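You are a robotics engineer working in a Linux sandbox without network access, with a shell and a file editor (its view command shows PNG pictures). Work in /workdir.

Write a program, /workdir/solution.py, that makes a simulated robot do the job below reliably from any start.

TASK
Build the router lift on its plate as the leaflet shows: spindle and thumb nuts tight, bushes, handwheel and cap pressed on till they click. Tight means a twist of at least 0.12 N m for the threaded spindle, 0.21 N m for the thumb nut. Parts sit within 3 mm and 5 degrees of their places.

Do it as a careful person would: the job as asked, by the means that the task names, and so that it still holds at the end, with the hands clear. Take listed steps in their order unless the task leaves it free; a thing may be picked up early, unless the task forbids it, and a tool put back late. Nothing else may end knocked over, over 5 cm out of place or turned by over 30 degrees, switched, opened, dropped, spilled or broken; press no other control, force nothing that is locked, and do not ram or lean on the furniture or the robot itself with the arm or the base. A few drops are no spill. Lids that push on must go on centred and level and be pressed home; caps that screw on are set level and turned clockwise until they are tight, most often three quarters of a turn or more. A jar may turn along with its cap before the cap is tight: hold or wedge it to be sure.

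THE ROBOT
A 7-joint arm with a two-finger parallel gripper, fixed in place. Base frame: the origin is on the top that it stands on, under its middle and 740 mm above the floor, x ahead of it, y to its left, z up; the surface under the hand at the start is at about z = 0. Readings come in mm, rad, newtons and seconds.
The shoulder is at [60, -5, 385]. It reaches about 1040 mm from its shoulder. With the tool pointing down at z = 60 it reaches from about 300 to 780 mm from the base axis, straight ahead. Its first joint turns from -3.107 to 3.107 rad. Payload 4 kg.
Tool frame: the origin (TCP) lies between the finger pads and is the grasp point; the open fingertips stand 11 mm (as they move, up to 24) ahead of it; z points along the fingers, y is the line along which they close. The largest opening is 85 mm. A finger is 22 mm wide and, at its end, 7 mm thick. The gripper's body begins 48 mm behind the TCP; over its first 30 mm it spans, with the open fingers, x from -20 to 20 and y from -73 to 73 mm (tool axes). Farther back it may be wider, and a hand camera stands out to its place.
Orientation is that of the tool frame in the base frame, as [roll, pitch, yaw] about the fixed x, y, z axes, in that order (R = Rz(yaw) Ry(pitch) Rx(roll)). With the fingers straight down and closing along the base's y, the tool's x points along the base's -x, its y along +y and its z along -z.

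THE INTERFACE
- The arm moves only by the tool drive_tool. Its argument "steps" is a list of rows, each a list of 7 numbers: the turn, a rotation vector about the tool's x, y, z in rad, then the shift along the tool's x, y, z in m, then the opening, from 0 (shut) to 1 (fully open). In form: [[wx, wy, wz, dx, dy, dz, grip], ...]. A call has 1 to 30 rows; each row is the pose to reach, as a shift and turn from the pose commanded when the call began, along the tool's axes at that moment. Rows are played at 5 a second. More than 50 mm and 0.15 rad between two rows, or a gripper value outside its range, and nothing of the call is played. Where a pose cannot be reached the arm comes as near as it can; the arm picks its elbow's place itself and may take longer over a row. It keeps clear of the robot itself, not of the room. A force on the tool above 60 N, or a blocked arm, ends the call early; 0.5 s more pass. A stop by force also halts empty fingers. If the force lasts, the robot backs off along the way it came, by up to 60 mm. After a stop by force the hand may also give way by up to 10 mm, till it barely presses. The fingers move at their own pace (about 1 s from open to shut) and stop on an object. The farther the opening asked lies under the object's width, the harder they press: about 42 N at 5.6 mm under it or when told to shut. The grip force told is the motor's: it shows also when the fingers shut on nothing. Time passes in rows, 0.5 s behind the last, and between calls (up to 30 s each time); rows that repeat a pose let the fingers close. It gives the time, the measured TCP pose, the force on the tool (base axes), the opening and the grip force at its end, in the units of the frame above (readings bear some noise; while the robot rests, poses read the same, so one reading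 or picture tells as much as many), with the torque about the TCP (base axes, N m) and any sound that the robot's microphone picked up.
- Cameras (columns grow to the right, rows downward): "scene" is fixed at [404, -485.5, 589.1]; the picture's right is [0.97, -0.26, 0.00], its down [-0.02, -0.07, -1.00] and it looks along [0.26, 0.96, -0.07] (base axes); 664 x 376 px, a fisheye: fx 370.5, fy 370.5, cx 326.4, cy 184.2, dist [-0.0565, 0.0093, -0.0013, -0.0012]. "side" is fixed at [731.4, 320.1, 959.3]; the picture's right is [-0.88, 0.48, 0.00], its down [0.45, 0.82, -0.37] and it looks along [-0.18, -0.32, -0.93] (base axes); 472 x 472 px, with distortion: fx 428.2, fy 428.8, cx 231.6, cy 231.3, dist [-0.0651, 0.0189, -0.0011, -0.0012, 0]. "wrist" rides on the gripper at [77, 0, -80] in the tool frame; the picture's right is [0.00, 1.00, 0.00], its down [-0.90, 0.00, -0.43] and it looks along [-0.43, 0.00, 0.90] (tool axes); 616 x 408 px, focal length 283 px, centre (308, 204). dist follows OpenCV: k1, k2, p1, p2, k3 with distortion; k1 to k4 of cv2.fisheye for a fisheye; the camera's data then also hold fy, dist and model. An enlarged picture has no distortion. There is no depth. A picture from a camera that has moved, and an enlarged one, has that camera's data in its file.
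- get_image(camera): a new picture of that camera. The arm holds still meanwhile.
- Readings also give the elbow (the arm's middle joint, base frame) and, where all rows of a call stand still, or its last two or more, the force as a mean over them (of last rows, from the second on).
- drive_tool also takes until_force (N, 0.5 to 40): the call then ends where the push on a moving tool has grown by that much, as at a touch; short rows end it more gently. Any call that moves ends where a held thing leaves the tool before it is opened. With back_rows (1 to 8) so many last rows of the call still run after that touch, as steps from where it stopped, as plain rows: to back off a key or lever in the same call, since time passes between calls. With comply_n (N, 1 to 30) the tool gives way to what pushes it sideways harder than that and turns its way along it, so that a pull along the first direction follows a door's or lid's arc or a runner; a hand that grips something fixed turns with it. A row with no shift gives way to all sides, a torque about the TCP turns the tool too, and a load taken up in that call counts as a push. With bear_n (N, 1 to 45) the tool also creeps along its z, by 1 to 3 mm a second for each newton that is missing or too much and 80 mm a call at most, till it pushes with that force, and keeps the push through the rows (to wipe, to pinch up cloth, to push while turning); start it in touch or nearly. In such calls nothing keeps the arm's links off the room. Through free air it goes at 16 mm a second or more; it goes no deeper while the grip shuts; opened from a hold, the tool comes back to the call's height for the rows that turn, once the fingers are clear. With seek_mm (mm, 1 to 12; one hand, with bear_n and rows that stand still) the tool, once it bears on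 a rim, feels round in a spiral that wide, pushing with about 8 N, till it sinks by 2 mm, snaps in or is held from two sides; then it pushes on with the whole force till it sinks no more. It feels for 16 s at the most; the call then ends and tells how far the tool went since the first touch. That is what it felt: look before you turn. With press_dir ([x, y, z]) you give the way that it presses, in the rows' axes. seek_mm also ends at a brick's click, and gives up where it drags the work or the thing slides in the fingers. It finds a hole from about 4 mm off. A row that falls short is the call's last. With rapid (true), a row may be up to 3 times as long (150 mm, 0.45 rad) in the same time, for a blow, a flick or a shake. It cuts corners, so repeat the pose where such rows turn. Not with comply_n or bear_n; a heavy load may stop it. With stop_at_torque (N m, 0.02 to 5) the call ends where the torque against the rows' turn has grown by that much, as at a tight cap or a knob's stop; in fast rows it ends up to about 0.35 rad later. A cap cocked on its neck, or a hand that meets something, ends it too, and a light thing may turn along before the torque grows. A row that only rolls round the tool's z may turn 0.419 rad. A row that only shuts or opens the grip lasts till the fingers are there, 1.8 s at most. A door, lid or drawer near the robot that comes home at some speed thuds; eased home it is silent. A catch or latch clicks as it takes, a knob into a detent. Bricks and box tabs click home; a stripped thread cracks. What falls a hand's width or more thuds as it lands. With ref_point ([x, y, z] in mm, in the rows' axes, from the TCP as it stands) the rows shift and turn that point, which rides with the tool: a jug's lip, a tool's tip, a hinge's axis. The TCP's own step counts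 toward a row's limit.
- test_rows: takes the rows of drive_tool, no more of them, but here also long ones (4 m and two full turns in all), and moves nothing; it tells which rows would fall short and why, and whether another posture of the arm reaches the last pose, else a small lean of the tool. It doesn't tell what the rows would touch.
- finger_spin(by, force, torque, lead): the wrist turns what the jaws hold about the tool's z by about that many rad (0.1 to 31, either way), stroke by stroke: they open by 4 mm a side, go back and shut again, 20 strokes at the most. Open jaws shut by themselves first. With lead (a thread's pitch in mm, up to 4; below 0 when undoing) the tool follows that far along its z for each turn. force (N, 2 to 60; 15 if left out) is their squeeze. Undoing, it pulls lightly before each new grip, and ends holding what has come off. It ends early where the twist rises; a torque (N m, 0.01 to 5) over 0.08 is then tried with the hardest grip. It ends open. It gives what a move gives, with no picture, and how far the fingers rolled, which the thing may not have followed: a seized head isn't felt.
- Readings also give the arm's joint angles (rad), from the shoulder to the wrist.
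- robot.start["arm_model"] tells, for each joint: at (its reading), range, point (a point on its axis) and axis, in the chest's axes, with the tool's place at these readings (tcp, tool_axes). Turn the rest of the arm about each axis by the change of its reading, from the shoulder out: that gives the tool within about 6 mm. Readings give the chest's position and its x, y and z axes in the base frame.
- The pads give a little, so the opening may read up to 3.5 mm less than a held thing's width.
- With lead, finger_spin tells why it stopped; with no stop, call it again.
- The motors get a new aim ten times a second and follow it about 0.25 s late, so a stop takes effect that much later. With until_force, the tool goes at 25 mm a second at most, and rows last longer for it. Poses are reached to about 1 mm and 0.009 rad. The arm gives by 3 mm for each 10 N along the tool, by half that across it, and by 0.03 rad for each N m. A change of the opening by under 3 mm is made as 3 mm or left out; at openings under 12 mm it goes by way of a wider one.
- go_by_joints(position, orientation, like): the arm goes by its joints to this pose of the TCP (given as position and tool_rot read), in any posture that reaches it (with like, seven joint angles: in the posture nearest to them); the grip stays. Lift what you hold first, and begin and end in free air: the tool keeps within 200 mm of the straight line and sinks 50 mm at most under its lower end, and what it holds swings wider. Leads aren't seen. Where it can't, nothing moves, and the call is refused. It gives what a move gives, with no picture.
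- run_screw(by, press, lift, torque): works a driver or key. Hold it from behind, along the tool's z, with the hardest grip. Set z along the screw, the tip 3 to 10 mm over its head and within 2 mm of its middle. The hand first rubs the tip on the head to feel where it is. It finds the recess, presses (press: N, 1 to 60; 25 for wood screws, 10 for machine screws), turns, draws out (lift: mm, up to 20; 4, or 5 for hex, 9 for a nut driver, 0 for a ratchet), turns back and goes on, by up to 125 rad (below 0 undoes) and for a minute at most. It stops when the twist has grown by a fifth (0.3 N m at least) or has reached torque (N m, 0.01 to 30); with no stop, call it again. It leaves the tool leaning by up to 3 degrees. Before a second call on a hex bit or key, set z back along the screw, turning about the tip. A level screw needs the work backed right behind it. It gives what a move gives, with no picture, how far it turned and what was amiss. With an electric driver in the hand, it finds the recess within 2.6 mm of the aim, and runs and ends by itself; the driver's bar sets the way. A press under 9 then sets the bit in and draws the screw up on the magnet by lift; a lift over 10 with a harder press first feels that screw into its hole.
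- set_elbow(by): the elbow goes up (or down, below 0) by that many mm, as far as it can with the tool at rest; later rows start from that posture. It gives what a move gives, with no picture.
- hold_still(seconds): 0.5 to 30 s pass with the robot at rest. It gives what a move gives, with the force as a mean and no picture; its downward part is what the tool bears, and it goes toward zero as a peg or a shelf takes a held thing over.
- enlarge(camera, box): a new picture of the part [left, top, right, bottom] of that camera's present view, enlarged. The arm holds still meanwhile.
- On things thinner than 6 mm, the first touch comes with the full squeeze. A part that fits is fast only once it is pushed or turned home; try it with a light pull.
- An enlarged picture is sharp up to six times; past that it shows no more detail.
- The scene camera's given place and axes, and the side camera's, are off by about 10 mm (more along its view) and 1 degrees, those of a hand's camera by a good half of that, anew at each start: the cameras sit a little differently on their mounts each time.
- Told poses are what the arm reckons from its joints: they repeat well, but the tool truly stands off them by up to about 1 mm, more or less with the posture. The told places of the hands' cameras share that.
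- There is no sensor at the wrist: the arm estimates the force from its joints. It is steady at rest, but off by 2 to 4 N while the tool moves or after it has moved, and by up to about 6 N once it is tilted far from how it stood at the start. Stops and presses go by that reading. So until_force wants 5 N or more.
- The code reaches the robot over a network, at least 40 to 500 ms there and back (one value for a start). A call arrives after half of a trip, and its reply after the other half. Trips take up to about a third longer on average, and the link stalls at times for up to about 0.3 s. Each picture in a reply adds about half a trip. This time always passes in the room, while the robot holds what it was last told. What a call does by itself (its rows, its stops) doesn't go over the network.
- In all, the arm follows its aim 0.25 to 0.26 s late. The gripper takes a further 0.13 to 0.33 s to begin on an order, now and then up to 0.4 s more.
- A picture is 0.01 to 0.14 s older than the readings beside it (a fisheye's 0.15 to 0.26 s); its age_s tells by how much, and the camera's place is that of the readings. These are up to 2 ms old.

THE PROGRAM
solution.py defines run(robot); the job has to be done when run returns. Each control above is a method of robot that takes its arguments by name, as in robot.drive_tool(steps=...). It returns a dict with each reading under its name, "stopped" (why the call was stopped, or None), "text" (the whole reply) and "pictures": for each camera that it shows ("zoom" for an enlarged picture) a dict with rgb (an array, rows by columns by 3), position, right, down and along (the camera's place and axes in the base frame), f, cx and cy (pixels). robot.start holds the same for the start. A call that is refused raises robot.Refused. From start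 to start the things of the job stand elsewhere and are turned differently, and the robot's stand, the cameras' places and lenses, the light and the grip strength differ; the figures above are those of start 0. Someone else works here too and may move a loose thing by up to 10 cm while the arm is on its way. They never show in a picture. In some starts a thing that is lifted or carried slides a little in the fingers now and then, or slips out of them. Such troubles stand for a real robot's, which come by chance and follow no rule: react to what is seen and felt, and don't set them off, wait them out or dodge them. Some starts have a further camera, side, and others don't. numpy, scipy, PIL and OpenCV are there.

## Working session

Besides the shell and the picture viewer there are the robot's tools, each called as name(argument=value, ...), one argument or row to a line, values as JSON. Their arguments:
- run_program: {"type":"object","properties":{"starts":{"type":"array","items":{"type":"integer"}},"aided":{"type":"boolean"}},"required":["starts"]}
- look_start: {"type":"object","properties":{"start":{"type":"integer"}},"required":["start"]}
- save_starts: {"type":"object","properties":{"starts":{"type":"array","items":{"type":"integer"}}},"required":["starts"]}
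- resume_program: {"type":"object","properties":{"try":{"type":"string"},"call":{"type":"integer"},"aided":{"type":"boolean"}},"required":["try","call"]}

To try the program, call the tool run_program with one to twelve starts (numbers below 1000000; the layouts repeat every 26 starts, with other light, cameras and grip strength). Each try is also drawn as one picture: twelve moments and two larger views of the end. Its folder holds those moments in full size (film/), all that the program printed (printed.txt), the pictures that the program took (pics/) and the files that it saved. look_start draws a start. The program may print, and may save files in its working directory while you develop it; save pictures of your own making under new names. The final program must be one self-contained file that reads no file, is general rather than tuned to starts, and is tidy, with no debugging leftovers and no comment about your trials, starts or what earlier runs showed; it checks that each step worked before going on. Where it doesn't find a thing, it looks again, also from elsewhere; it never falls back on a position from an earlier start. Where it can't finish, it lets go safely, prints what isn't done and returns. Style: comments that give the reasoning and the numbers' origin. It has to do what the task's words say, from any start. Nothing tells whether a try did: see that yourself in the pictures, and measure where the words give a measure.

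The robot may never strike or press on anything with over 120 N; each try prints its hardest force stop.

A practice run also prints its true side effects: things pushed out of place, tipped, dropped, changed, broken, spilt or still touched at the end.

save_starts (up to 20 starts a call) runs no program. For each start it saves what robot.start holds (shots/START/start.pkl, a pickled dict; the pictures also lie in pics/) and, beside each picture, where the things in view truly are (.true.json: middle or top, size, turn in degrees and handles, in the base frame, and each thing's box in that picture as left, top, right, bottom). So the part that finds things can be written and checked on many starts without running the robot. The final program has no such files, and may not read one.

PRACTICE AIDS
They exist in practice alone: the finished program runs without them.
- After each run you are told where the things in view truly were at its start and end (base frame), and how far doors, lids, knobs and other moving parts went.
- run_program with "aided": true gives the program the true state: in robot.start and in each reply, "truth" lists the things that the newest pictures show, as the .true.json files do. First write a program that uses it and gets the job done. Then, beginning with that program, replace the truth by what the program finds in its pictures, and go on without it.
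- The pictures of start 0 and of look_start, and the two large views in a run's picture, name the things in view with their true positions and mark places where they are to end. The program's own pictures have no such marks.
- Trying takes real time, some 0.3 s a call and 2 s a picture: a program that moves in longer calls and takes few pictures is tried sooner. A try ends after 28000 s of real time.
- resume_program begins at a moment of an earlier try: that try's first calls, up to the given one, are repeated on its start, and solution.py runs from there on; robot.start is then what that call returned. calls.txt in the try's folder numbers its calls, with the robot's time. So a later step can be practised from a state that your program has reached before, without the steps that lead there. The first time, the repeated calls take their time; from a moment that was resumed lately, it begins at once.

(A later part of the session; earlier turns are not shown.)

```bash
cd /workdir/dev; sed -n 1,470p p5_job.py
```

```text
# ---------------------------------------------------------------- the leaflet's steps
# kit: where the kit's board keeps the part (plate frame); it is looked for there first.
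# x, seat: its place. guide, mouth: what it goes onto or into, and the height of that thing's top.
# rest: the height of its foot when the hand has put it on. What is left is done by its weight,
# by pressing with the fingertips opened so wide (press), or by screwing (thread).

Step = namedtuple("Step", "part kit x seat guide mouth rest press thread", defaults=(None, None))
# The torque asked for is 1.4 times the least that counts as tight, as the wrist tells it only roughly.
Thread = namedtuple("Thread", "pitch least")

STEPS = [
    Step(BEARING, (-180, -110, 0), 0, 18.5, CUP, 22, 18.2),
    Step(ROD, (195, 40, 0), -ROD_X, 10, BOSS, 30, 10),
    Step(ROD, (255, 40, 0), ROD_X, 10, BOSS, 30, 10),
    Step(BUFFER, (-250, -110, 0), -ROD_X, 30, ROD, 128, 62),
    Step(BUFFER, (-320, -110, 0), ROD_X, 30, ROD, 128, 62),
    Step(CARRIAGE, (-265, 35, 0), 0, 38, ROD, 128, 38.3),
    Step(BUSH, (-250, -180, 0), -ROD_X, 40, ROD, 128, 43, press=18),
    Step(BUSH, (-320, -180, 0), ROD_X, 40, ROD, 128, 43, press=18),
    Step(SPINDLE, (315, 40, 0), 0, 20, CARRIAGE, 60, 32.3, thread=Thread(3.0, 0.12)),
    Step(TUBE, (195, -30, 0), -STUD_X, 10, STUD, 140, 10),
    Step(TUBE, (255, -30, 0), STUD_X, 10, STUD, 140, 10),
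    Step(BRIDGE, (0, -150, 8), 0, 118, STUD, 140, 118.3),
    Step(COLLAR, (-180, -170, 0), 0, 118, SPINDLE, 165, 118.3),
    Step(WASHER, (195, -95, 12), -STUD_X, 128.8, STUD, 140, 132),
    Step(WASHER, (255, -95, 12), STUD_X, 128.8, STUD, 140, 132),
    Step(SCALE, (190, -170, 0), 0, 137, SPINDLE, 165, 136.8),
    Step(NUT, (325, -95, 0), -STUD_X, 131, STUD, 140, 138.2, thread=Thread(1.25, 0.21)),
    Step(NUT, (325, -30, 0), STUD_X, 131, STUD, 140, 138.2, thread=Thread(1.25, 0.21)),
    Step(WHEEL, (265, -170, 0), 0, 146.4, SPINDLE, 165, 147.5, press=26),
    Step(CAP, (340, -170, 0), 0, 177.7, WHEEL, 181.4, 178, press=0),
]
# A bare spot on the board, where a part that has fallen over is stood up again.
SPARE = (0, -215, 0)


# ---------------------------------------------------------------- room for the hand

# The board and what is fixed on it, as the outlines of their tops: the plate, the strips round it,
# the bridge's rests, the rods' holder and the pegs.
FITTINGS = [rectangle(-390, 390, -245, 75, 0), rectangle(-125, 125, -100, 35, PLATE_TOP),
            rectangle(-88, 88, -115, 50, 8), rectangle(-140, 140, -80, 15, 8),
            rectangle(-37, -27, -172, -128, 8), rectangle(27, 37, -172, -128, 8), rectangle(177, 333, 22, 58, 25)]
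PEGS = {BEARING: (3.5, 10), BUFFER: (5.5, 8), BUSH: (5.8, 20), TUBE: (4, 33), COLLAR: (3.5, 12), WASHER: (7, 12),
        SCALE: (3.5, 8), NUT: (3.5, 10)}
FITTINGS += [circle(*PEGS[step.part], *step.kit[:2]) for step in STEPS if step.part in PEGS]
# The leaflet stands behind the board and leans back by 30 degrees. Its frame is at its foot.
LEAFLET_HALF, LEAFLET_TOP, LEAFLET_SLOPE = 213.0, 295.0, 0.58
LEAFLET = join([line((-LEAFLET_HALF, 0, 0), (LEAFLET_HALF, 0, 0), 2)]
               + [line((x, 0, 0), (x, 70 * LEAFLET_SLOPE, 70), 2) for x in (-LEAFLET_HALF, LEAFLET_HALF)])
LEAFLET_SLICES = [rectangle(-LEAFLET_HALF, LEAFLET_HALF, z * LEAFLET_SLOPE, 190, z + 5)
                  for z in np.arange(0, LEAFLET_TOP, 5)]
# The most that the tool may lean close over the board: forwards its body comes down on it,
# backwards the camera does. Together they make a quarter turn.
LEAN_FORWARDS, LEAN_BACK = 0.95, -0.63
PAD_HALF = 11.0


def leaflet_in(view, plate):
    """The leaflet's pose in a survey. The board's own edge, which would pass for it, is ruled out."""
    attitudes = [spin(heading(plate) + turn) for turn in np.arange(-0.3, 0.3, 0.006)]
    found = scan(view, LEAFLET, attitudes, apply(plate, (0, 150, -BOARD_Z)), 220, 2.0, 200)
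    return max(found, key=lambda one: (apply(inverse(plate), one[1][:3, 3])[1] > 90, one[0]))[1]


class Relief:
    """How high things stand within 320 mm of a point. The hand comes straight down, so whatever
    overhangs counts as solid. Each of the solids is given by points, and is convex from above."""

    CELL, COUNT = 1.25, 512

    def __init__(self, centre, solids):
        self.corner = centre[:2] - self.CELL * self.COUNT / 2
        self.heights = np.zeros((self.COUNT, self.COUNT), np.float32)
        for points in sorted(solids, key=lambda points: points[:, 2].max()):
            cv2.fillConvexPoly(self.heights, cv2.convexHull(self.cells(points)), points[:, 2].max())
        self.levels = np.unique(self.heights)
        # For each level, how far it is to a higher place; below 0 inside one.
        gaps = [np.subtract(*(cv2.distanceTransform(np.uint8(mask), cv2.DIST_L2, 5) for mask in (free, ~free)))
                for free in (self.heights <= z for z in (-1, *self.levels))]
        self.gaps = (np.clip(gaps, -80, 80) - 0.5).astype(np.float16) * self.CELL

    def cells(self, points):
        return np.round((points[..., :2] - self.corner) / self.CELL).astype(np.int32)

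    def floors(self, points):
        """The heights found under these points."""
        column, row = self.cells(points).T
        return np.unique(self.heights[row, column])

    def room(self, balls, way=(0, 0, 0)):
        """The least level gap that these balls (x, y, z, radius) keep, if they are shifted so."""
        centres, radii = balls[:, :3] + way, balls[:, 3]
        column, row = self.cells(centres).clip(0, self.COUNT - 1).T
        return float((self.gaps[np.searchsorted(self.levels, centres[:, 2] - radii), row, column] - radii).min())


def as_balls(points, radius=0.0):
    return np.c_[points, np.full(len(points), radius)]


@cache
def gripper_points(opening):
    """Points on the outside of fingers, links, body and camera (tool frame), as told and as seen."""
    tip, half = fingertip(opening), opening / 2
    # A finger's sections: z, half its width, and its outside.
    sections = np.array([(-90, 22, 70), (-64, 20, max(half + 31, 66)), (tip - 46, 20, half + 31),
                         (tip - 36, 14, half + 22), (tip - 19, 14, half + 14), (tip - 16, PAD_HALF, half + 8),
                         (tip, PAD_HALF, half + 7)])
    # The wrist, the camera with its bracket, and the box on the side opposite to it.
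    outlines = [circle(43, -80), circle(43, -110), rectangle(45, 105, -25, 25, -62), rectangle(30, 85, -45, 45, -150),
                rectangle(-61, -20, -22, 22, -84), rectangle(-61, -20, -22, 22, -105)]
    for z in np.arange(tip, -90, -5):
        x, y = (np.interp(z, sections[:, 0], column) for column in sections.T[1:])
        outlines += [rectangle(-x, x, side * half * (z > -60), side * y, z) for side in (-1, 1)]
    return join(outlines).points


def arm_balls(tool, opening):
    """The hand at a pose as points, with the wrist and forearm as a chain of balls."""
    azimuth, pitch = plain_joints(tool)[:2]
    elbow = SHOULDER + UPPER_ARM * (np.sin(pitch) * level(azimuth) + np.cos(pitch) * UP)
    neck, wrist = apply(tool, [(0, 0, -175), (0, 0, -WRIST)])
    chain = np.vstack([np.linspace(neck, wrist, 6), np.linspace(wrist, elbow, 10)])
    return np.vstack([as_balls(apply(tool, gripper_points(opening))), as_balls(chain, 50)])


# ---------------------------------------------------------------- grasps

# room: the gap that the hand keeps; opening: how wide the fingers come down;
# pose: the part's, which way up it is taken to be.
Grasp = namedtuple("Grasp", "worth room tool opening pose")


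def leans(best, step=0.05):
    """All leans, the nearest to the best one first."""
    return sorted(np.arange(LEAN_FORWARDS, LEAN_BACK, -step), key=lambda lean: abs(lean - best))


def grasp(part, pose, tilt, floors):
    """The pose in which a tool that is turned as `tilt` has a part's band best on its pads, while
    its tips stay above the floors, which are planes given as (normal, height)."""
    band = apply(pose, [(*part.middle, z) for z in np.linspace(*part.band, 9)])
    x, z = np.meshgrid(np.arange(-12, 12.1, 0.25), np.arange(-12, 20, 0.1))
    tips = band.mean(0) + x[..., None] * tilt[:3, 0] + z[..., None] * tilt[:3, 2]
    on_pad = (band - tips[..., None, :]) @ tilt[:3, :3]
    # A round part is squeezed out at a pad's side, so it keeps twice as far from there as from its end.
    inset = np.minimum((PAD_HALF - abs(on_pad[..., 0])) / 2, -on_pad[..., 2])
    worth = np.minimum(inset, 5.5).mean(-1) - 0.001 * z
    for normal, height in floors:
        worth -= 100 * np.maximum(height + PAD_HALF * abs(tilt[:3, 0] @ normal) - tips @ normal, 0)
    best = tips.reshape(-1, 3)[worth.argmax()]
    return frame(best - fingertip(part.width) * tilt[:3, 2], tilt[:3, :3])


def tips_height(tool, opening):
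    """The height of the fingertips' lowest corner."""
    return apply(tool, (0, 0, fingertip(opening)))[2] - PAD_HALF * abs(tool[2, 0])


def band_floor(part, pose):
    """The plane, as (normal, height), that the fingertips must stay above to put the part in."""
    return pose[:3, 2], apply(pose, (0, 0, part.deepest)) @ pose[:3, 2]


def tilt_of(pose):
    """Like slant, but upside down is half a turn."""
    return np.arccos(np.clip(pose[2, 2], -1, 1))


def centre_of(part, pose):
    return apply(pose, (*part.middle, part.height / 2))


def flipped(part, pose):
    return pose @ shift(z=part.height) @ frame(turn=(0, np.pi, 0))


def top_of(part, pose):
    """The point over a part's centre that is as high as the part."""
    return np.r_[centre_of(part, pose)[:2], apply(pose, part.hull)[:, 2].max()]


def lowest(part, pose):
    return apply(pose, part.hull)[:, 2].min()


def candidates(view, part, pixel, floor, span):
    """Poses of a part on a floor, within `span` of what shows at a pixel, as (score, pose), the best first."""
    found, depth = [], min(part.radius, part.height / 2)
    for poses in part.attitudes():
        plane = floor + top_of(part, poses[0])[2] - lowest(part, poses[0]) - depth
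        centred = [shift(*(depth * UP - top_of(part, pose))) @ pose for pose in poses]
        if plane < view.camera[2, 3] - 100:      # higher up it would touch the fingers
            found += scan(view, part, centred, view.on_plane(pixel, plane), span, 1.5 if is_long(part) else 1.0, 2)
    return sorted(found, key=first, reverse=True)


def is_long(part):
    return part.radius + part.height > 80


def upright_lean(hold):
    """The tool's lean at which a part stands upright that has this pose in the tool's frame."""
    return np.arctan2(hold[0, 2], -hold[2, 2])


def goes_in(part, lean):
    """Whether a part can be put in at this lean. Low on the lift, leaning back brings the camera
    down on it; but a long part is held high up, and can't be stood on the board to be taken anew."""
    return (LEAN_BACK - 0.15 if part.height > 100 else -0.35) < lean < 0.8


def setting_down(upright):
    """How a part that stands upright at this lean is best set on the board: its tilt there, in
    whole quarter turns, and the tool's lean. From 0.15 rad off it drops into that attitude by itself."""
    tilt = next(tilt for tilt in np.array([0, 1, -1, 2]) * np.pi / 2
                if LEAN_BACK - 0.15 < wrap(upright + tilt) <= LEAN_FORWARDS)
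    return tilt, max(wrap(upright + tilt), LEAN_BACK)


# ---------------------------------------------------------------- the hand: moving and looking


class Hand:
    """Finds, takes and sets down the part of one step after another."""

    def __init__(self, arm, plate):
        self.arm, self.plate = arm, plate
        self.board, self.along = plate[2, 3], heading(plate)
        self.front = self.along - np.pi / 2
        self.hold = None          # the held part's pose in the tool frame

    def begin(self, number):
        """Turns to a step: earlier parts are in their places, later ones in the kit."""
        self.step = STEPS[number]
        self.part, self.place = self.step.part, self.on_plate(self.step.x, 0, self.step.seat)
        self.kit = self.where = self.on_plate(*self.step.kit)
        self.others = [(step.part, self.on_plate(step.x, 0, step.seat)) for step in STEPS[:number]]
        self.others += [(step.part, self.on_plate(*step.kit)) for step in STEPS[number + 1:]]
        self.others += [(thing, self.on_plate(side * x)) for thing, x in ((CUP, 0), (BOSS, ROD_X), (STUD, STUD_X))
                        for side in (-1, 1)]
        self.lift_top = max(step.seat + step.part.height for step in STEPS[:number + 1])
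        self.skyline = self.board + max(SPINDLE.height, self.lift_top)
        self.arm.clicked = self.tight = False
        self.failed = []          # grasps that did not get hold of it
        self.before = self.survey()
        self.leaflet = leaflet_in(self.before, self.plate)
        note("leaflet", self.before, LEAFLET, self.leaflet)

    def relief(self, point):
        """What stands round a point, but for the part itself."""
        solids = [apply(pose, solid) for thing, pose in self.others for solid in thing.solids]
        solids += [apply(self.plate, top.points) for top in FITTINGS]
        return Relief(point, solids + [apply(self.leaflet, top.points) for top in LEAFLET_SLICES])

    def on_plate(self, x=0.0, y=0.0, z=0.0):
        return self.plate @ shift(x, y, z)

    def above(self, pose, hang=26):
        """Over a pose, so high that what hangs so far below the TCP passes over everything."""
        return within_reach(at_height(pose, max(pose[2, 3], self.skyline + 15 + hang)))

    def travel(self, goal, opening=None):
        """Up over everything, across, and down. The opening changes only once the fingers are up."""
        arm, hang = self.arm, 26
        if self.hold is not None:
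            hang = max(hang, *(pose[2, 3] - lowest(self.part, pose @ self.hold) for pose in (arm.aim, goal)))
        start, end = self.above(arm.aim, hang), self.above(goal, hang)
        # The first and last 30 mm go straight, even where the height has to give way to the reach.
        rise, fall = (within_reach(at_height(low, min(low[2, 3] + 30, high[2, 3])))
                      for low, high in ((arm.aim, start), (goal, end)))
        way = [rise, start]
        if opening is not None:
            if start[2, 3] > arm.aim[2, 3] + 10:
                arm.move(*way)
                way = []
            arm.opening = min(opening, FULL_OPENING)
        # Screwing and wide turns swing the elbow out, more and more, till it meets the room;
        # and the last joint can't go all the way round.
        swung = abs(arm.joints - plain_joints(arm.pose)).max() > 0.6
        turn = plain_joints(overhead(goal))[6] - plain_joints(overhead(start))[6]
        if abs(turn) > 2 or swung and self.hold is None:
            arm.move(*way, overhead(start), step=30)
            arm.go_plainly(overhead(goal))
            start, way = arm.aim, []
        way += [within_reach(between(start, end, k / 4)) for k in (1, 2, 3)]
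        arm.move(*way, end, fall, goal, step=40 if self.hold is None else 30)

    def comes_down_on(self, tool, part=None):
        """Whether the arm can come straight down to a pose from above, in one posture; and go
        up again with a part."""
        height = 0 if part is None else part.height
        poses = (tool, shift(z=height / 2 + 40) @ tool, self.above(tool, max(26, 0.8 * height)), overhead(tool))
        return all(reachable(pose) and abs(plain_joints(pose) - plain_joints(tool))[6] < 2 for pose in poses)

    def lookout(self, x=0.0):
        """The tool's pose from which the camera overlooks the board, its picture's long side along
        it. Straight over the row, the lift hides least."""
        tilt = tool_down((0, 0, 0), self.front, 0.4)
        return at_height(shift(*(self.on_plate(x)[:3, 3] - apply(tilt, self.arm.mount[:3, 3]))) @ tilt, HIGH)

    def survey(self, x=0.0):
        """A picture of the whole board, from over this place along it."""
        self.travel(within_reach(self.lookout(x)), FULL_OPENING)
        return self.arm.survey()

    def look_height(self, point):
        """Near the leaflet, the fingers stay above its top."""
        near_leaflet = apply(inverse(self.plate), point)[1] > 10
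        return LEAFLET_TOP + 35 if near_leaflet else self.skyline + 42

    def go_above(self, point, height=None):
        """Brings the camera over a point. A lean of 0.3 rad shows 100 mm on every side of it."""
        poses = []
        for lean in leans(0.3):
            tilt = tool_down((0, 0, 0), outward(point), lean)
            spot = point - apply(tilt, self.arm.mount[:3, 3])
            poses.append(at_height(shift(*spot) @ tilt, height or self.look_height(point)))
        usable = [pose for pose in poses if reachable(pose) and lean_of(pose) > 0.09]
        self.travel(usable[0] if usable else within_reach(poses[0]), FULL_OPENING)

    def go_beside(self, point, yaw):
        """Brings the camera to the side of a point that `yaw` points to, 33 degrees from overhead."""
        height = self.look_height(point + 150 * level(yaw))
        spot = point + (0.65 * (height + 80 - point[2]) - 77) * level(yaw)
        self.travel(within_reach(tool_down((*spot[:2], height), yaw)), FULL_OPENING)

    def fit_standing(self, view, thing, guess, span, views=()):
        """A thing whose height and tilt are known, within `span` of a guess, as (share, pose)."""
        turn = 0.03 if thing.is_bar else 0
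        axes = shift(*centre_of(thing, guess))
        pose = sweep(view, thing, guess, (span, span, 0, 0, 0, turn), 0.5 if thing.is_bar else 0.3, axes)
        pose = refine([view, *views], thing, pose, (2, 2, 0.3, 0, 0, turn), axes=axes)
        note("sight " + thing.name, view, thing, pose, view.share(thing, pose), (inverse(guess) @ pose)[:3, 3])
        return view.share(thing, pose), pose

    def look_at_top(self, thing, pose, margin):
        points = apply(pose, thing.hull)
        return self.arm.look(points[points[:, 2] > points[:, 2].max() - 40], margin)

    def sight(self, thing, guess, least=0.45):
        """The pose of a thing that stands within 6 mm of a guess, seen from above; else None."""
        self.go_above(apply(guess, (0, 0, thing.height)))
        self.top_view = self.look_at_top(thing, guess, 9)
        share, pose = self.fit_standing(self.top_view, thing, guess, 6)
        return pose if share > least else None

    def sightings(self, setbacks):
        """The ways to find the part, the quickest first. Each yields a pose or None."""
        part = self.part
        # A part that slips as it is lifted mostly falls back on its peg, but it may be cocked, so
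        # it has to match well. Every second setback skips this, lest a false match repeat itself.
        if setbacks % 2 or not setbacks:
            if self.in_kit(self.where) or tilt_of(self.where) < 0.05:
                yield self.sight(part, self.where, 0.7 if setbacks else 0.45)
            else:
                yield self.best_of([[self.where]], 1.35)
        view = self.survey()
        changes = [pixel for pixel in view.changes_since(self.before, self.board) if self.floors_at(view, pixel)]
        yield self.search(view, changes, 0.6)
        # Stronger edges nearby may have outdone the part's, so the plainest changes get a look each.
        for pixel in changes[:4]:
            yield self.search(view.patch(pixel), [pixel], 0.6, 1)
            if part is ROD:      # on its end it mirrors the board, and little but its top shows
                top = view.on_plane(pixel, self.board + ROD.height)
                pose = self.settled(scan(view, ROD, [shift(z=-ROD.height)], top, 25, 1.0, 1)[0][1])
                yield None if self.is_other(pose) else self.sight(ROD, pose, 0.7)
        yield self.sight(part, self.kit)
        yield self.sight(part, self.place, 0.7)
        # It was moved before this step, or is hidden from here. With no change to go by, both looks
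        # must match well: straight edges alone make a lying rod match by 1.25.
        spots = [self.kit @ shift(x, y) for x, y in product((-55, 55), repeat=2)]
        spots += [self.on_plate(x, -30) for x in (-100, 0, 100)]
        for x in (0, -220, 220):
            view = self.survey(x)
            yield self.search(view, [view.project(spot[:3, 3]) for spot in spots], 1.3 if is_long(part) else 1.15)

    def floors_at(self, view, pixel):
        """The heights on which a part may lie that shows at a pixel: the table, the board, or
        any level of the lift. None on the leaflet, or so far off the board that walls may be near."""
        spot = view.on_plane(pixel, 10)
        along, behind, _ = apply(inverse(self.leaflet), spot)
        x, y, _ = apply(inverse(self.plate), spot)
        if abs(along) < LEAFLET_HALF and behind > 25 or abs(x) > 450 or not -330 < y < 190 + 0.15 * x:
            return []
        floors = [self.board * (abs(x) < 390 and -245 < y < 75)]
        if abs(x) < 160 and -100 < y < 60:
            floors += list(self.board + np.arange(PLATE_TOP + 10, self.lift_top + 15, 30))
        return floors

    def search(self, view, pixels, least, count=3):
        """The part's pose, if it is at one of the `count` likeliest places near these pixels of
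        a survey; else None."""
        pixels = [pixel for pixel in pixels if self.floors_at(view, pixel)][:7]
        found = sorted((one for pixel in pixels for floor in self.floors_at(view, pixel)
                        for one in candidates(view, self.part, pixel, floor, 60)), key=first, reverse=True)
        note("search", view, self.part, found[0][1] if found else None, len(pixels), [score for score, _ in found[:3]])
        guesses, places = [pose for score, pose in found if score > 5 and not self.is_other(pose)], []
        while guesses and len(places) < count:
            pixels = view.project([centre_of(self.part, guess) for guess in guesses])
            near = np.linalg.norm(pixels - pixels[0], axis=1) < 25
            places.append(list(compress(guesses, near))[:3])
            guesses = list(compress(guesses, ~near))
        return self.best_of(places, least, view)

    def best_of(self, places, least, survey=None):
        """Looks closely at places, each given as guesses of the part's pose, till one matches
        beyond doubt. The best pose, if the shares of its two looks add up to `least`; else None.
        A match counts for less where the survey shows no change."""
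        best = (least, None, None)
        for guesses in places:
            with suppress(Trouble):
                shares, pose, view = self.inspect(guesses)
                shares *= min(survey.novelty(self.part, pose) / 0.85, 1) ** 2 if survey else 1
                best = best if self.is_other(pose) else max(best, (shares, pose, view), key=first)
            if best[1] is not None and best[0] > (1.35 if is_long(self.part) else 1.1):
                break
        _, pose, self.top_view = best
        return None if pose is None else self.settled(pose)

    def is_other(self, pose):
        """Whether something else is known to be where the part seems to be, such as its twin."""
        return any(np.linalg.norm(top_of(thing, its) - top_of(self.part, pose)) < 5
                   or thing is self.part and np.linalg.norm((its - pose)[:2, 3]) < 10 for thing, its in self.others)

    def inspect(self, guesses):
        """Two close looks at a place where the part may lie: (their shares, its pose, the look from above)."""
        arm, part, guess = self.arm, self.part, guesses[0]
        centre = centre_of(part, guess)
        self.go_above(centre)
        above = arm.look(apply(guess, part.hull), 20)
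        relief = self.relief(centre)
        level_with, resting = ([pose for _, pose in candidates(above, part, above.project(centre), floor, 20)]
                               for floor in (lowest(part, guess), relief.floors(centre[None])[0]))
        guesses += level_with[:6]
        if not part.either_way and not part.is_bar:
            guesses += [flipped(part, pose) for pose in level_with[:2]]
        # The second look is from the side on which the lift doesn't hide it; far from the lift,
        # from the side that keeps the hand over the board.
        away = centre - self.on_plate(0, 30)[:3, 3]
        away *= 1 if np.linalg.norm(away[:2]) < 220 else -1
        self.go_beside(centre, max(outward(centre) + np.array([-1.4, 1.4]), key=lambda yaw: level(yaw) @ away))
        beside = arm.look(np.vstack([apply(shift(z=z) @ guess, part.hull) for z in (-15, 15)]), 12)
        facing = spin(np.arctan2(*(beside.camera - above.camera)[1::-1, 3]))
        floor = min(relief.floors(apply(guess, part.hull))[0], self.board)
        doubts, fits = (4, 4, 15, 0.15, 0.15, 0.15), []
        # A wide search for its height may end on the lift's edges, so the floor's is also tried alone.
        for pose, span in (*product(guesses, [25]), *product(resting[:2], [4])):
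            axes, sheen = shift(*centre_of(part, pose)), slant(pose) > 0.5 and SHEENS.get(part)
            pose = sweep(above, sheen or part, pose, (8, 8, 0, 0, 0, 0.12 if sheen else 0.04 * is_long(part)), 0.6, axes)
            pose = refine([above], part, pose, doubts, (1.5, 1, 0.6), axes=axes)
            # The arm stands off its told poses by up to 1 mm, so the looks may disagree sideways.
            axes = shift(*centre_of(part, pose)) @ facing
            pose = sweep(beside, sheen or part, pose, (0, 1.5, span, 0.006 * span, 0.006 * span, 0), 0.8, axes)
            back = -axes[:3, 1] * apply(inverse(axes), centre_of(part, pose))[1]
            views = [above, beside.shifted(back)]
            pose = refine(views, part, shift(*back) @ pose, doubts, (1.5, 1, 0.6, 0.4, 0.3), axes=axes)
            shares = np.array([view.share(part, pose) for view in views])
            if sheen:
                shares = 0.45 * shares + [sheen.worth * view.agreement(sheen, pose) for view in views]
            shares *= lowest(part, pose) > floor - 7
            # Of two attitudes that match alike, the one that explains more edges is right.
            sizes = [np.sqrt(len(view.outline_of(part, pose).points)) for view in views]
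            fits.append(((shares - 0.2) @ sizes, shares.sum(), pose))
        _, shares, pose = max(fits, key=first)
        note("above", above, part, pose, [fit[1] for fit in fits])
        note("beside", beside, part, pose, shares, apply(inverse(self.plate), centre_of(part, pose)), tilt_of(pose))
```

```bash
cd /workdir/dev; sed -n 471,940p p5_job.py
```

```text
        return shares, pose, above

    def settled(self, pose):
        """A pose that was seen, mended by what is known: things stand square, and on a floor."""
        part = self.part
        if part.either_way and pose[2, 2] < 0:
            pose = flipped(part, pose)
        if slant(pose) < 0.06 and part.height < 40:
            axes = shift(*centre_of(part, pose))
            pose = axes @ frame(turn=np.cross(pose[:3, 2], UP * np.sign(pose[2, 2]))) @ inverse(axes) @ pose
        floors = self.relief(pose[:3, 3]).floors(apply(pose, part.hull))
        above = lowest(part, pose) - floors
        off = above[0] if above[0] < 0 else min(above, key=abs)
        return shift(z=-off) @ pose if off < 2 and (off > -2 or above[0] < 0) else pose

    def grasps(self, pose, relief):
        """Ways to take the part as it lies."""
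        part, centre, in_kit = self.part, centre_of(self.part, pose), self.in_kit(pose)
        # The fingers close level and across its axis.
        if part.is_bar or slant(pose) > 0.12:
            yaws = (heading(pose) if part.is_bar else np.arctan2(pose[1, 2], pose[0, 2])) + np.array([0, np.pi])
        else:
            yaws = outward(centre) + np.arange(-10, 11) * 0.25
        # A long part that lies may also be taken lower down, but only to be laid in the open;
        # and the bridge that has left its rests, between two of its holes.
        slides = [(0, 0, 0)]
        if part.height > 100 and slant(pose) > 0.5:
            slides += [(0, 0, -40)]
        elif part is BRIDGE and not in_kit:
            slides += [(x, 0, 0) for x in (-70, -35, 35, 70)]
        for yaw, slide in product(yaws, slides):
            usable = (lean for lean in leans(part.lean)
                      if self.comes_down_on(tool_down(centre + 10 * UP, yaw, lean), part))
            for lean in islice(usable, 1) if in_kit or part.is_bar else leans(part.lean, 0.158):
                tool = tool_down((0, 0, 0), yaw, lean)
                standing = upright_lean(inverse(tool) @ pose)
                tilt, next_lean = setting_down(standing)
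                if slide[2] and not tilt:
                    continue
                # The tips must stay above its floor both now and when it is set down again.
                next_up = tool[:3, :3] @ tool_down((0, 0, 0), yaw, next_lean)[2, :3]
                floors = [(next_up, (apply(pose, part.hull) @ next_up).min() + 0.7) if tilt else band_floor(part, pose)]
                floors += [] if in_kit else [(UP, lowest(part, pose) + 0.7)]
                tool = grasp(part, pose @ shift(*slide), tool, floors)
                rounds = 0 if goes_in(part, standing) else 1 + abs(tilt) / (np.pi / 2)
                failed = any(abs(tool - other)[:3, 3].max() < 8 and abs(tool - other)[:3, :3].max() < 0.3
                             for other in self.failed)
                # Weighed against mm of room: turning the hand, leaning it, further rounds of setting the
                # part down, a tumble as it is set down, a grasp off its middle, and one that has failed.
                cost = (abs(wrap(yaw - outward(centre))) + 5 * min(abs(standing - part.lean), 1) + 6 * rounds
                        + 20 * abs(wrap(standing + tilt - next_lean)) + abs(slide[0]) / 5 + 15 * failed)
                for spare in (14, 7):
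                    room = relief.room(arm_balls(tool, part.width + spare))
                    yield Grasp(min(room, spare / 1.4) - cost, room, tool, part.width + spare, pose)

    def in_kit(self, pose):
        """Whether the part is where the board keeps it; there the fingers are sure to have room."""
        return np.linalg.norm(pose[:3, 3] - self.kit[:3, 3]) < 5 and slant(pose) < 0.1

    def come_down(self, ready, opening):
        """Travels to a pose in a place that is less well known, and feels the way down to it."""
        self.travel(self.above(ready), opening)
        if self.arm.feel(ready, 5, 12):
            raise Trouble("something is in the hand's way")

    def drag(self, pose, relief, grasps):
        """Where the fingers can't get round the part, their shut tips bear on its top and draw it
        the shortest way to where they can."""
        arm, part, top = self.arm, self.part, top_of(self.part, pose)
        body = as_balls(apply(pose, part.hull) + 2 * UP)
        hands = [(one.tool, arm_balls(one.tool, one.opening)[::2]) for one in grasps[1::2]]
        sides, presses = np.arange(16) * np.pi / 8, []
        spots = [top] + [top + 0.6 * part.radius * level(side) for side in sides[::2] if slant(pose) < 0.3]
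        for spot, yaw, lean in product(spots, sides, (0, 0.3, 0.6, 0.9, -0.3)):
            tool = tool_down((0, 0, 0), yaw, lean)
            tool = shift(*spot - apply(tool, (-np.sign(lean) * PAD_HALF, 0, fingertip(0)))) @ tool
            if self.comes_down_on(tool):
                presses.append((np.linalg.norm(spot - top) / 3 + 5 * abs(lean), tool, arm_balls(tool, 0)))
        presses = sorted(presses, key=lambda press: press[0] - min(relief.room(press[2]), 8))[:30]
        # Ample room for the fingers is sought first, then any. The directions lie so close that
        # one leads out of the gap between board and leaflet.
        for need, length, side in product((9, 2), np.arange(15, 200, 15), np.arange(64) * np.pi / 32):
            path = np.arange(0, length + 1, 5)[:, None] * level(side)
            blocked = min(relief.room(body, way) for way in path) < min(relief.room(body), 0) - 0.7
            roomy = (tool for tool, hand in hands if relief.room(hand, path[-1]) > need)
            # The part lags behind the tips, so the reach has to do for 0.7 of their way.
            if blocked or not any(self.comes_down_on(shift(*0.7 * path[-1]) @ tool, part) for tool in roomy):
                continue
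            for _, tool, hand in presses:
                if reachable(shift(*path[-1]) @ tool) and min(relief.room(hand, way) for way in path) > 1:
                    self.come_down(shift(z=10) @ tool, 0)
                    touched = arm.feel(shift(z=centre_of(part, pose)[2] - top[2] - 3) @ tool, 1.5, 8)
                    note("drag", None, None, None, touched, arm.pose[2, 3] - tool[2, 3], length, wrap(side - self.along), lean_of(tool), arm.reply["ft_force"])
                    if touched:
                        with suppress(Trouble):      # leaving the part may be told as a loss of it
                            arm.bear(shift(*path[-1]) @ arm.aim)
                    note("dragged", None, None, None, (arm.pose - tool)[:3, 3], arm.reply["ft_force"])
                    self.where = shift(*(arm.pose - tool)[:2, 3]) @ pose
                    arm.move(shift(z=15) @ arm.aim, step=5)
                    return
        raise Trouble("the hand can't get at it")

    def pick(self, pose):
        """Takes the part and lifts it off its peg. Tells whether it did, or could only make room."""
        arm, part, relief = self.arm, self.part, self.relief(pose[:3, 3])
        options = list(self.grasps(pose, relief))
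        if part.either_way and slant(pose) > 1.2:
            options += self.grasps(flipped(part, pose), relief)
        if not options:
            raise Trouble("it lies out of reach")
        # Two grasps that failed show that there is less room than the map tells.
        free = [one for one in options if self.in_kit(pose)
                or one.room > 1 + 2 * len(self.failed) and self.comes_down_on(one.tool, part)]
        note("grasps", None, None, None, len(options), len(free), max(one.room for one in options))
        if not free:
            self.failed = []
            self.drag(pose, relief, options)
            return False
        _, _, grip, opening, pose = max(free, key=first)
        self.failed.append(grip)
        depth = top_of(part, pose)[2] - tips_height(grip, part.width)
        note("plan", None, None, None, max(free, key=first).room, opening - part.width, wrap(heading(grip) - self.along), lean_of(grip), depth)
        ready = shift(z=depth + 20) @ grip
        if self.in_kit(pose):
            self.travel(ready, opening)
        else:
            self.come_down(ready, opening)
        # A last look: it may have been moved meanwhile. The flanks of lying steel show but faintly.
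        share, seen = self.fit_standing(self.look_at_top(part, pose, 6), part, pose, 3, [self.top_view])
        if share < (0.1 if is_long(part) and slant(pose) > 0.5 else 0.25):
            if len(self.failed) == 1:
                raise Trouble("it is no longer where it was seen")
            seen = pose      # it has been found here again, so something hides it from this side
        grip = (seen @ inverse(pose) if part.is_bar else shift(*(seen - pose)[:3, 3])) @ grip
        arm.move(shift(z=depth + 4) @ grip)
        if arm.feel(grip, 3):
            # The height of a part that lies askew is less sure, so there the touch tells the floor.
            note("met", None, None, None, arm.pose[2, 3] - grip[2, 3], arm.reply["ft_force"])
            if arm.pose[2, 3] > grip[2, 3] + (2 if slant(pose) < 0.12 else min(depth - 3, 6)):
                raise Trouble("the fingers met something")
            arm.move(shift(z=fingertip(part.width) - fingertip(arm.opening) + 0.5) @ arm.aim)
        # Off its peg, which keeps it round, the full squeeze would close the rubber's hole by 4 mm.
        arm.set_opening(part.width - 1.8 if part is BUFFER and not self.in_kit(pose) else 0)
        note("gripped", None, None, None, arm.width, arm.reply["gripper_force"], lean_of(grip), depth, heading(grip) - self.along)
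        if abs(arm.width - part.width) > 5:      # the pads give by up to 3.5 mm
            raise Trouble("the fingers haven't got it by its band")
        self.failed = []
        # The pads square it and bring it to their middle.
        hold = inverse(arm.pose) @ seen
        middle = apply(hold, (*part.middle, np.mean(part.band)))
        across = hold[:3, 1] * np.sign(hold[1, 1]) if part.is_bar else (0, 1, 0) - hold[:3, 2] * hold[1, 2]
        self.hold = frame(middle * (1, 0, 1), np.cross(across, (0, 1, 0))) @ shift(*-middle) @ hold
        self.taken_at = arm.aim
        arm.dropped = arm.clicked = self.tight = False
        arm.move(shift(z=32) @ arm.aim, step=8)
        return True

    def foot(self):
        """How high the held part's foot is over the board."""
        return (self.arm.pose @ self.hold)[2, 3] - self.board

    def release(self):
        """Opens, and keeps in mind where to look for the part first."""
        self.where = self.kit if self.arm.dropped else self.arm.pose @ self.hold
        self.hold = None
        self.arm.set_opening(self.part.width + 10)

    def lower_and_release(self, goal):
        """Sets the held part down, at a pose of the tool or where it touches first."""
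        self.travel(shift(z=30) @ goal)
        self.arm.feel(shift(z=-4) @ goal, 1.5, 5)
        self.release()
        self.arm.move(shift(z=30) @ self.arm.aim, step=8)

    def set_aside(self):
        """Sets the held part on the spare spot, as near to upright as the tool may lean. The arm
        then reaches in from the plate's +x side, and a lying part's top points there."""
        tilt, lean = setting_down(upright_lean(self.hold))
        backwards = lean > 0.3 or lean > -0.3 and tilt > 0
        goal = tool_down((0, 0, 0), self.along + np.pi * backwards, lean)
        pose = goal @ self.hold
        foot = np.r_[centre_of(self.part, pose)[:2], lowest(self.part, pose)]
        self.lower_and_release(shift(*(self.on_plate(*SPARE)[:3, 3] - foot)) @ goal)

    def let_go(self):
        """After trouble: puts a part that is still held back where it was, and opens."""
        arm = self.arm
        if self.hold is not None and not arm.dropped and arm.width > self.part.width / 2:
            with suppress(Trouble):
                self.lower_and_release(self.taken_at)
        if self.hold is not None:
            self.release()
        arm.set_opening(max(arm.opening, self.part.width + 10))


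# ---------------------------------------------------------------- building


class Builder(Hand):
    """Puts the parts in their places and makes them fast."""

    def tool_for(self, target):
        """The tool's pose that stands the held part on a target."""
        if self.part.is_bar:
            poses = [target @ spin(turn) @ inverse(self.hold) for turn in (0, np.pi)[:1 + self.part.either_way]]
            return min(poses, key=lambda pose: abs(wrap(heading(pose) - outward(pose[:, 3]))))
        tilt = tool_down((0, 0, 0), self.entry_yaw, upright_lean(self.hold))
        return shift(*(target[:3, 3] - apply(tilt, self.hold[:3, 3]))) @ tilt

    def work_yaw(self):
        """Towards the ends of the row the hand turns outwards by 45 degrees, which keeps it off
        both the row and the router's hole."""
        return self.front + np.sign(self.step.x) * np.pi / 4

    def plan_entry(self):
        """Finds the yaw for putting the held part in, if there is one: a hand that leans may have
        to turn from the usual one, to reach the place and to keep off the lift."""
        part, rest = self.part, self.on_plate(self.step.x, 0, self.step.rest)
        relief = self.relief(rest[:3, 3])
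        for turn in sorted(np.arange(-6, 7) * 0.25, key=abs):
            self.entry_yaw = self.work_yaw() + turn
            tool = self.tool_for(rest)
            if part.is_bar or self.comes_down_on(tool, part) and relief.room(arm_balls(tool, part.width + 10)) > 2:
                return True
        return False

    def on_shank(self):
        """Whether the spindle has slid so far that the fingers have its 8 mm shank, not its 12 mm thread."""
        return self.part is SPINDLE and self.arm.width < 9.5

    def feel_slide(self):
        """Finds how far the spindle has slid, by setting its tip on the carriage between nut and
        bush. It can't be more than the 67 mm of it that stood above the fingertips."""
        arm, unslid = self.arm, self.tool_for(self.on_plate(ROD_X / 2, 3, self.step.mouth))
        self.travel(shift(z=70) @ unslid)
        if not arm.feel(shift(z=-12) @ unslid, 3):
            raise Trouble("it is no longer in the fingers")
        note("felt", None, None, None, self.foot() - self.step.mouth, arm.width, arm.force)
        self.hold = self.hold @ shift(z=self.step.mouth - self.foot())

    def line_up(self, mouth, trust):
        """Holds the part over and behind the mouth, where the camera sees both: how the part sits
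        in the fingers, as it may have slid, and where the mouth is, which is returned."""
        arm, part, guide = self.arm, self.part, self.step.guide
        back = 0 if part.is_bar else part.radius + guide.mouth_radius + 3
        behind = shift(*(20 * UP - back * level(self.entry_yaw))) @ mouth
        self.travel(self.tool_for(behind))
        # The spindle's crests look all alike. Where there is doubt, its slide is felt and not seen.
        free, lean = np.ones(6), lean_of(arm.aim)
        felt = part is SPINDLE and (self.on_shank() or trust < 0.1 or abs(lean) > 0.35)
        if felt:
            self.feel_slide()
            arm.move(shift(z=20) @ arm.aim, self.tool_for(behind), step=15)
            free[2], trust = 0.2, 3 * trust
        views = [arm.look(apply(arm.pose @ self.hold, part.hull), 9)]
        guess = views[0].tool @ self.hold
        axes = frame(apply(guess, (*part.middle, np.mean(part.band))), views[0].tool[:3, :3])
        axes = axes @ frame(turn=(0, -lean, 0))
        doubts = free * (3, 0.7, 3, 0.02 if part.is_bar else 0.01, 0.1, 0.02 if part.is_bar else 0)
        # Bare steel shows faint edges, so a slide is believed only if it fits better by `trust`.
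        pose = refine(views, part, guess, doubts * (0.3, 1, 0.3, 1, 0.1, 1), (1, 0.6, 0.4, 0.3), guess, axes)
        fits = [(views[0].share(part, pose) + trust, pose)]
        for spans, pitch in (((4, 1, 4, 0, 0.04, 0), 0.5), ((10, 1, 10, 0, 0.25, 0), 1.0)):
            pose = sweep(views[0], part, guess, free * spans, pitch, axes)
            pose = refine(views, part, pose, doubts, (1.5, 1, 0.6, 0.4, 0.3), guess, axes)
            fits.append((views[0].share(part, pose), pose))
        _, pose = max(fits, key=first)
        note("held " + part.name, views[0], part, pose, [fit[0] for fit in fits], (inverse(axes) @ pose @ inverse(guess) @ axes)[:3, 3], turn_of(inverse(axes) @ pose @ inverse(guess) @ axes), arm.width)
        if views[0].share(part, pose) < 0.33 and not felt:
            raise Trouble("it doesn't show in the fingers")
        if not part.is_bar:
            rim = circle(guide.mouth_radius, 0).points
            views.append(arm.look(np.vstack([apply(mouth, rim), pose[:3, 3]]), 9))
            pose = refine(views, part, pose, doubts * (0.3, 1, 0.3, 1, 0.2, 1), (0.4, 0.3), axes=axes)
            share, seen = self.fit_standing(views[1], guide, mouth @ shift(z=-guide.height), 5)
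            if share > 0.4:
                mouth = shift(*(seen - mouth)[:2, 3]) @ mouth
        self.hold = inverse(views[0].tool) @ pose
        return mouth

    def is_down(self):
        """Whether the held part has got to its rest, or the fingertips to where they would then be."""
        step, tips = self.step, tips_height(self.arm.pose, self.part.width) - self.board
        return min(self.foot(), tips - self.part.deepest) < step.rest + min(3, 0.6 * (step.mouth - step.rest))

    def insert(self):
        """Brings the held part in at the mouth and down to its rest."""
        arm, step = self.arm, self.step
        mouth = self.on_plate(step.x, 0, step.mouth)
        for trust in (0.1, 0.03, 0):
            mouth = self.line_up(mouth, trust)
            arm.move(self.tool_for(shift(z=20) @ mouth), self.tool_for(shift(z=4) @ shift(*np.r_[INJECT(self), 0]) @ mouth), step=15)
            # Slowly through the mouth, then faster.
            touched = arm.feel(shift(z=-min(11, step.mouth + 6 - step.rest)) @ arm.aim, 1.3)
            note("entry", None, None, None, touched, self.foot(), (arm.pose @ self.hold)[:2, 3] - mouth[:2, 3], arm.reply["ft_force"])
            for _ in range(3):
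                if not touched:
                    touched = arm.feel(shift(z=step.rest - 1.5 - self.foot()) @ arm.aim, 3, 10)
                    note("down", None, None, None, touched, self.foot(), arm.reply["ft_force"])
                if self.is_down():
                    return mouth
                stuck = self.foot()
                arm.seek()
                note("seek", None, None, None, stuck, self.foot(), (arm.pose @ self.hold)[:2, 3] - mouth[:2, 3], arm.reply["ft_force"])
                touched, missed = self.is_down(), self.foot() < step.seat - 8
                if missed or not touched and self.foot() > stuck - 0.7:
                    break
        raise Trouble("it finds no way in")

    def press(self, axis):
        """Presses the part home with the fingertips, till it clicks. Push fits take up to 30 N."""
        arm, opening = self.arm, self.step.press
        top = np.r_[axis[:2], self.place[2, 3] + self.part.height + fingertip(opening)]
        ready = tool_down(top + 10 * UP, self.work_yaw())
        self.hand_over(shift(z=12) @ ready)
        arm.opening = opening
        for force in (30, 40, 40):
            arm.move(ready, step=10)
            arm.feel(shift(z=-10 - 0.5 * force) @ ready, 1.2, force)
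            note("press", None, None, None, arm.pose[2, 3] - top[2], arm.reply["ft_force"], arm.clicked, arm.width, arm.reply["gripper_force"])
            with suppress(Trouble):      # leaving the part may be told as a loss of it
                arm.move(ready, step=5)
            if arm.clicked:
                # A finger that brushed a rod on the way up would draw it out.
                note("pressed", None, None, None, arm.width, arm.reply["gripper_force"])
                arm.set_opening(self.part.width + 10)
                return
        raise Trouble("it doesn't click")

    def hand_over(self, goal):
        """Takes the open hand to a pose over the part: directly, if it has just let go of it."""
        arm = self.arm
        if np.linalg.norm((arm.aim - goal)[:3, 3]) < 70:
            arm.move(at_height(arm.aim, goal[2, 3] + 5), goal, step=12)
        else:
            self.travel(goal, self.part.width + 10)

    def start_thread(self, mouth):
        """Turns a part that is held off the tool's axis a quarter turn about its own, so that its
        thread holds it while the hand grips anew."""
        arm, pitch = self.arm, self.step.thread.pitch
        axis, start = shift(*mouth[:3, 3]), shift(z=-1) @ arm.aim
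        arm.play([axis @ shift(z=-pitch * turn / (2 * np.pi)) @ spin(-turn) @ inverse(axis) @ start
                  for turn in np.arange(0, 1.6, 0.1)])

    def screw(self, pose):
        """Turns the part, which stands at this pose, clockwise till it is tight."""
        arm, part, (pitch, least) = self.arm, self.part, self.step.thread
        if self.hold is None:
            grip = grasp(part, pose, tool_down((0, 0, 0), self.work_yaw()), [band_floor(part, pose)])
            self.hand_over(shift(z=part.band[1] - part.band[0] + 8) @ grip)
            if arm.feel(grip, 3) and arm.pose[2, 3] > grip[2, 3] + 2:
                raise Trouble("the fingers met something")
        self.hold, self.where = None, pose
        for _ in range(6):
            reply = arm.call("finger_spin", by=31, force=40, torque=1.4 * least, lead=pitch)
            arm.opening = arm.width
            note("spun", None, None, None, reply["stopped"], arm.pose[2, 3], reply["fingers rolled"])
            stopped = reply["stopped"] or ""
            reached = re.search(r"about ([\d.]+) N m", stopped)
            if "torque asked for" in stopped or reached and float(reached[1]) > 1.2 * least:
                self.tight = True
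                return
            if "hold nothing" in stopped:
                break
        raise Trouble("it doesn't get tight")

    def is_seated(self):
        """Looks from the side, where its height shows, and if need be from more sides."""
        part, place = self.part, self.place
        for turn in (0, 0.4, -0.8, 0.8):
            self.go_beside(centre_of(part, place), self.front + turn)
            view = self.look_at_top(part, place, 10)
            pose = sweep(view, part, place, (1, 1, 6, 0, 0, 0), 0.4)
            pose = refine([view], part, pose, (0.5, 0.5, 4, 0, 0, 0.02 if part.is_bar else 0), prior=place)
            off = (inverse(place) @ pose)[:3, 3]
            note("seated " + part.name, view, part, pose, view.share(part, pose), off)
            if view.share(part, pose) > 0.35 and abs(off[2]) < 2.4:
                return True
            if not turn:
                # The plate has 3 mm of play in its fixture, and from the side a shift passes for height.
                seen = self.sight(part, place, 0.35)
                place = place if seen is None else at_height(seen, place[2, 3])
        return False

    def straighten_rod(self, x):
        """The rods have play in their bosses, and tightening the spindle leans them. Shutting the
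        fingers on a rod's top at its true place stands it up, so that the bridge finds it."""
        place = self.on_plate(x, 0, 10)
        for _ in range(3):
            rod = self.sight(ROD, place, 0.65)      # an empty bush alone matches by 0.5
            if rod is None:
                raise Trouble("a guide rod has come out")
            if np.linalg.norm((rod - place)[:2, 3]) < 1.1:
                return
            yaw = np.arctan2(*(rod - place)[1::-1, 3]) + np.pi / 2
            yaw = min(yaw, yaw + np.pi, key=lambda angle: abs(wrap(angle - self.front)))
            grip = tool_down(apply(place, (0, 0, ROD.height - 8 + fingertip(ROD.width))), yaw)
            self.travel(shift(z=16) @ grip, 30)
            self.arm.feel(grip, 3)
            self.arm.set_opening(0)
            self.arm.set_opening(30)

    def ready_for_bridge(self):
        """The bridge goes over both studs with 0.6 mm to spare, and the plate has play in its
        fixture: takes the plate's pose anew from the studs, and stands the rods up."""
        studs = [self.sight(STUD, self.on_plate(x)) for x in (-STUD_X, STUD_X)]
        if all(stud is not None for stud in studs):
            left, right = (stud[:3, 3] for stud in studs)
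            note("studs", None, None, None, (left + right) / 2 - self.plate[:3, 3], np.arctan2(*(right - left)[1::-1]) - self.along)
            self.plate = frame((*((left + right) / 2)[:2], self.board), (0, 0, np.arctan2(*(right - left)[1::-1])))
        self.straighten_rod(-ROD_X)
        self.straighten_rod(ROD_X)

    def attempt(self, pose):
        """One go with the part that lies at this pose. Tells whether it is now in its place and
        fast, or has only been brought to where it can be taken better."""
        step, part = self.step, self.part
        off = top_of(part, pose) - top_of(part, self.place)
        is_on = np.linalg.norm(off[:2]) < 4 and tilt_of(pose) < 0.05 and off[2] < step.rest - step.seat + 2.5
        if not is_on or not (step.press is not None or step.thread) and off[2] > 2:
            if not self.pick(pose):
                return False
            lean = upright_lean(self.hold)
            if not (goes_in(part, lean) and self.plan_entry()):
                self.set_aside()
                return False
            mouth = self.insert()
            pose = at_height(mouth, self.board + self.foot())
            askew = slant(self.arm.aim) > 0.03 or np.linalg.norm((self.arm.aim - mouth)[:2, 3]) > 1.2 or self.on_shank()
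            if step.thread and askew and abs(lean) < 0.35:
                self.start_thread(mouth)
            if not step.thread or askew:
                self.release()
            if step.thread and abs(lean) >= 0.35:
                return False
        if step.thread and not self.tight:
            self.screw(pose)
        if step.press is not None and not self.arm.clicked:
            self.press(pose[:3, 3])
        self.where = self.place
        if not self.is_seated():
            raise Trouble("it doesn't sit in its place")
        return True

    def install(self, number):
        """Does one step. Whatever goes amiss, the part is looked for anew and the step taken up
        from how it lies; standing up a fallen part takes up to five of these rounds."""
        self.begin(number)
        trouble, setbacks = "it doesn't get to its place", 0
        for count in range(16):
            try:
                if self.part is BRIDGE and (count == 0 or re.search("no way in|guide rod", trouble)):
                    self.ready_for_bridge()
                pose = next((pose for pose in self.sightings(setbacks) if pose is not None), None)
                if pose is None:
                    trouble = "it is nowhere to be seen"
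                    break
                self.where = pose
                if self.attempt(pose):
                    return
                setbacks = 0
            except Trouble as reason:
                say("TROUBLE", reason)
                trouble, setbacks = str(reason), setbacks + 1
                self.let_go()
        raise Trouble(trouble)
```

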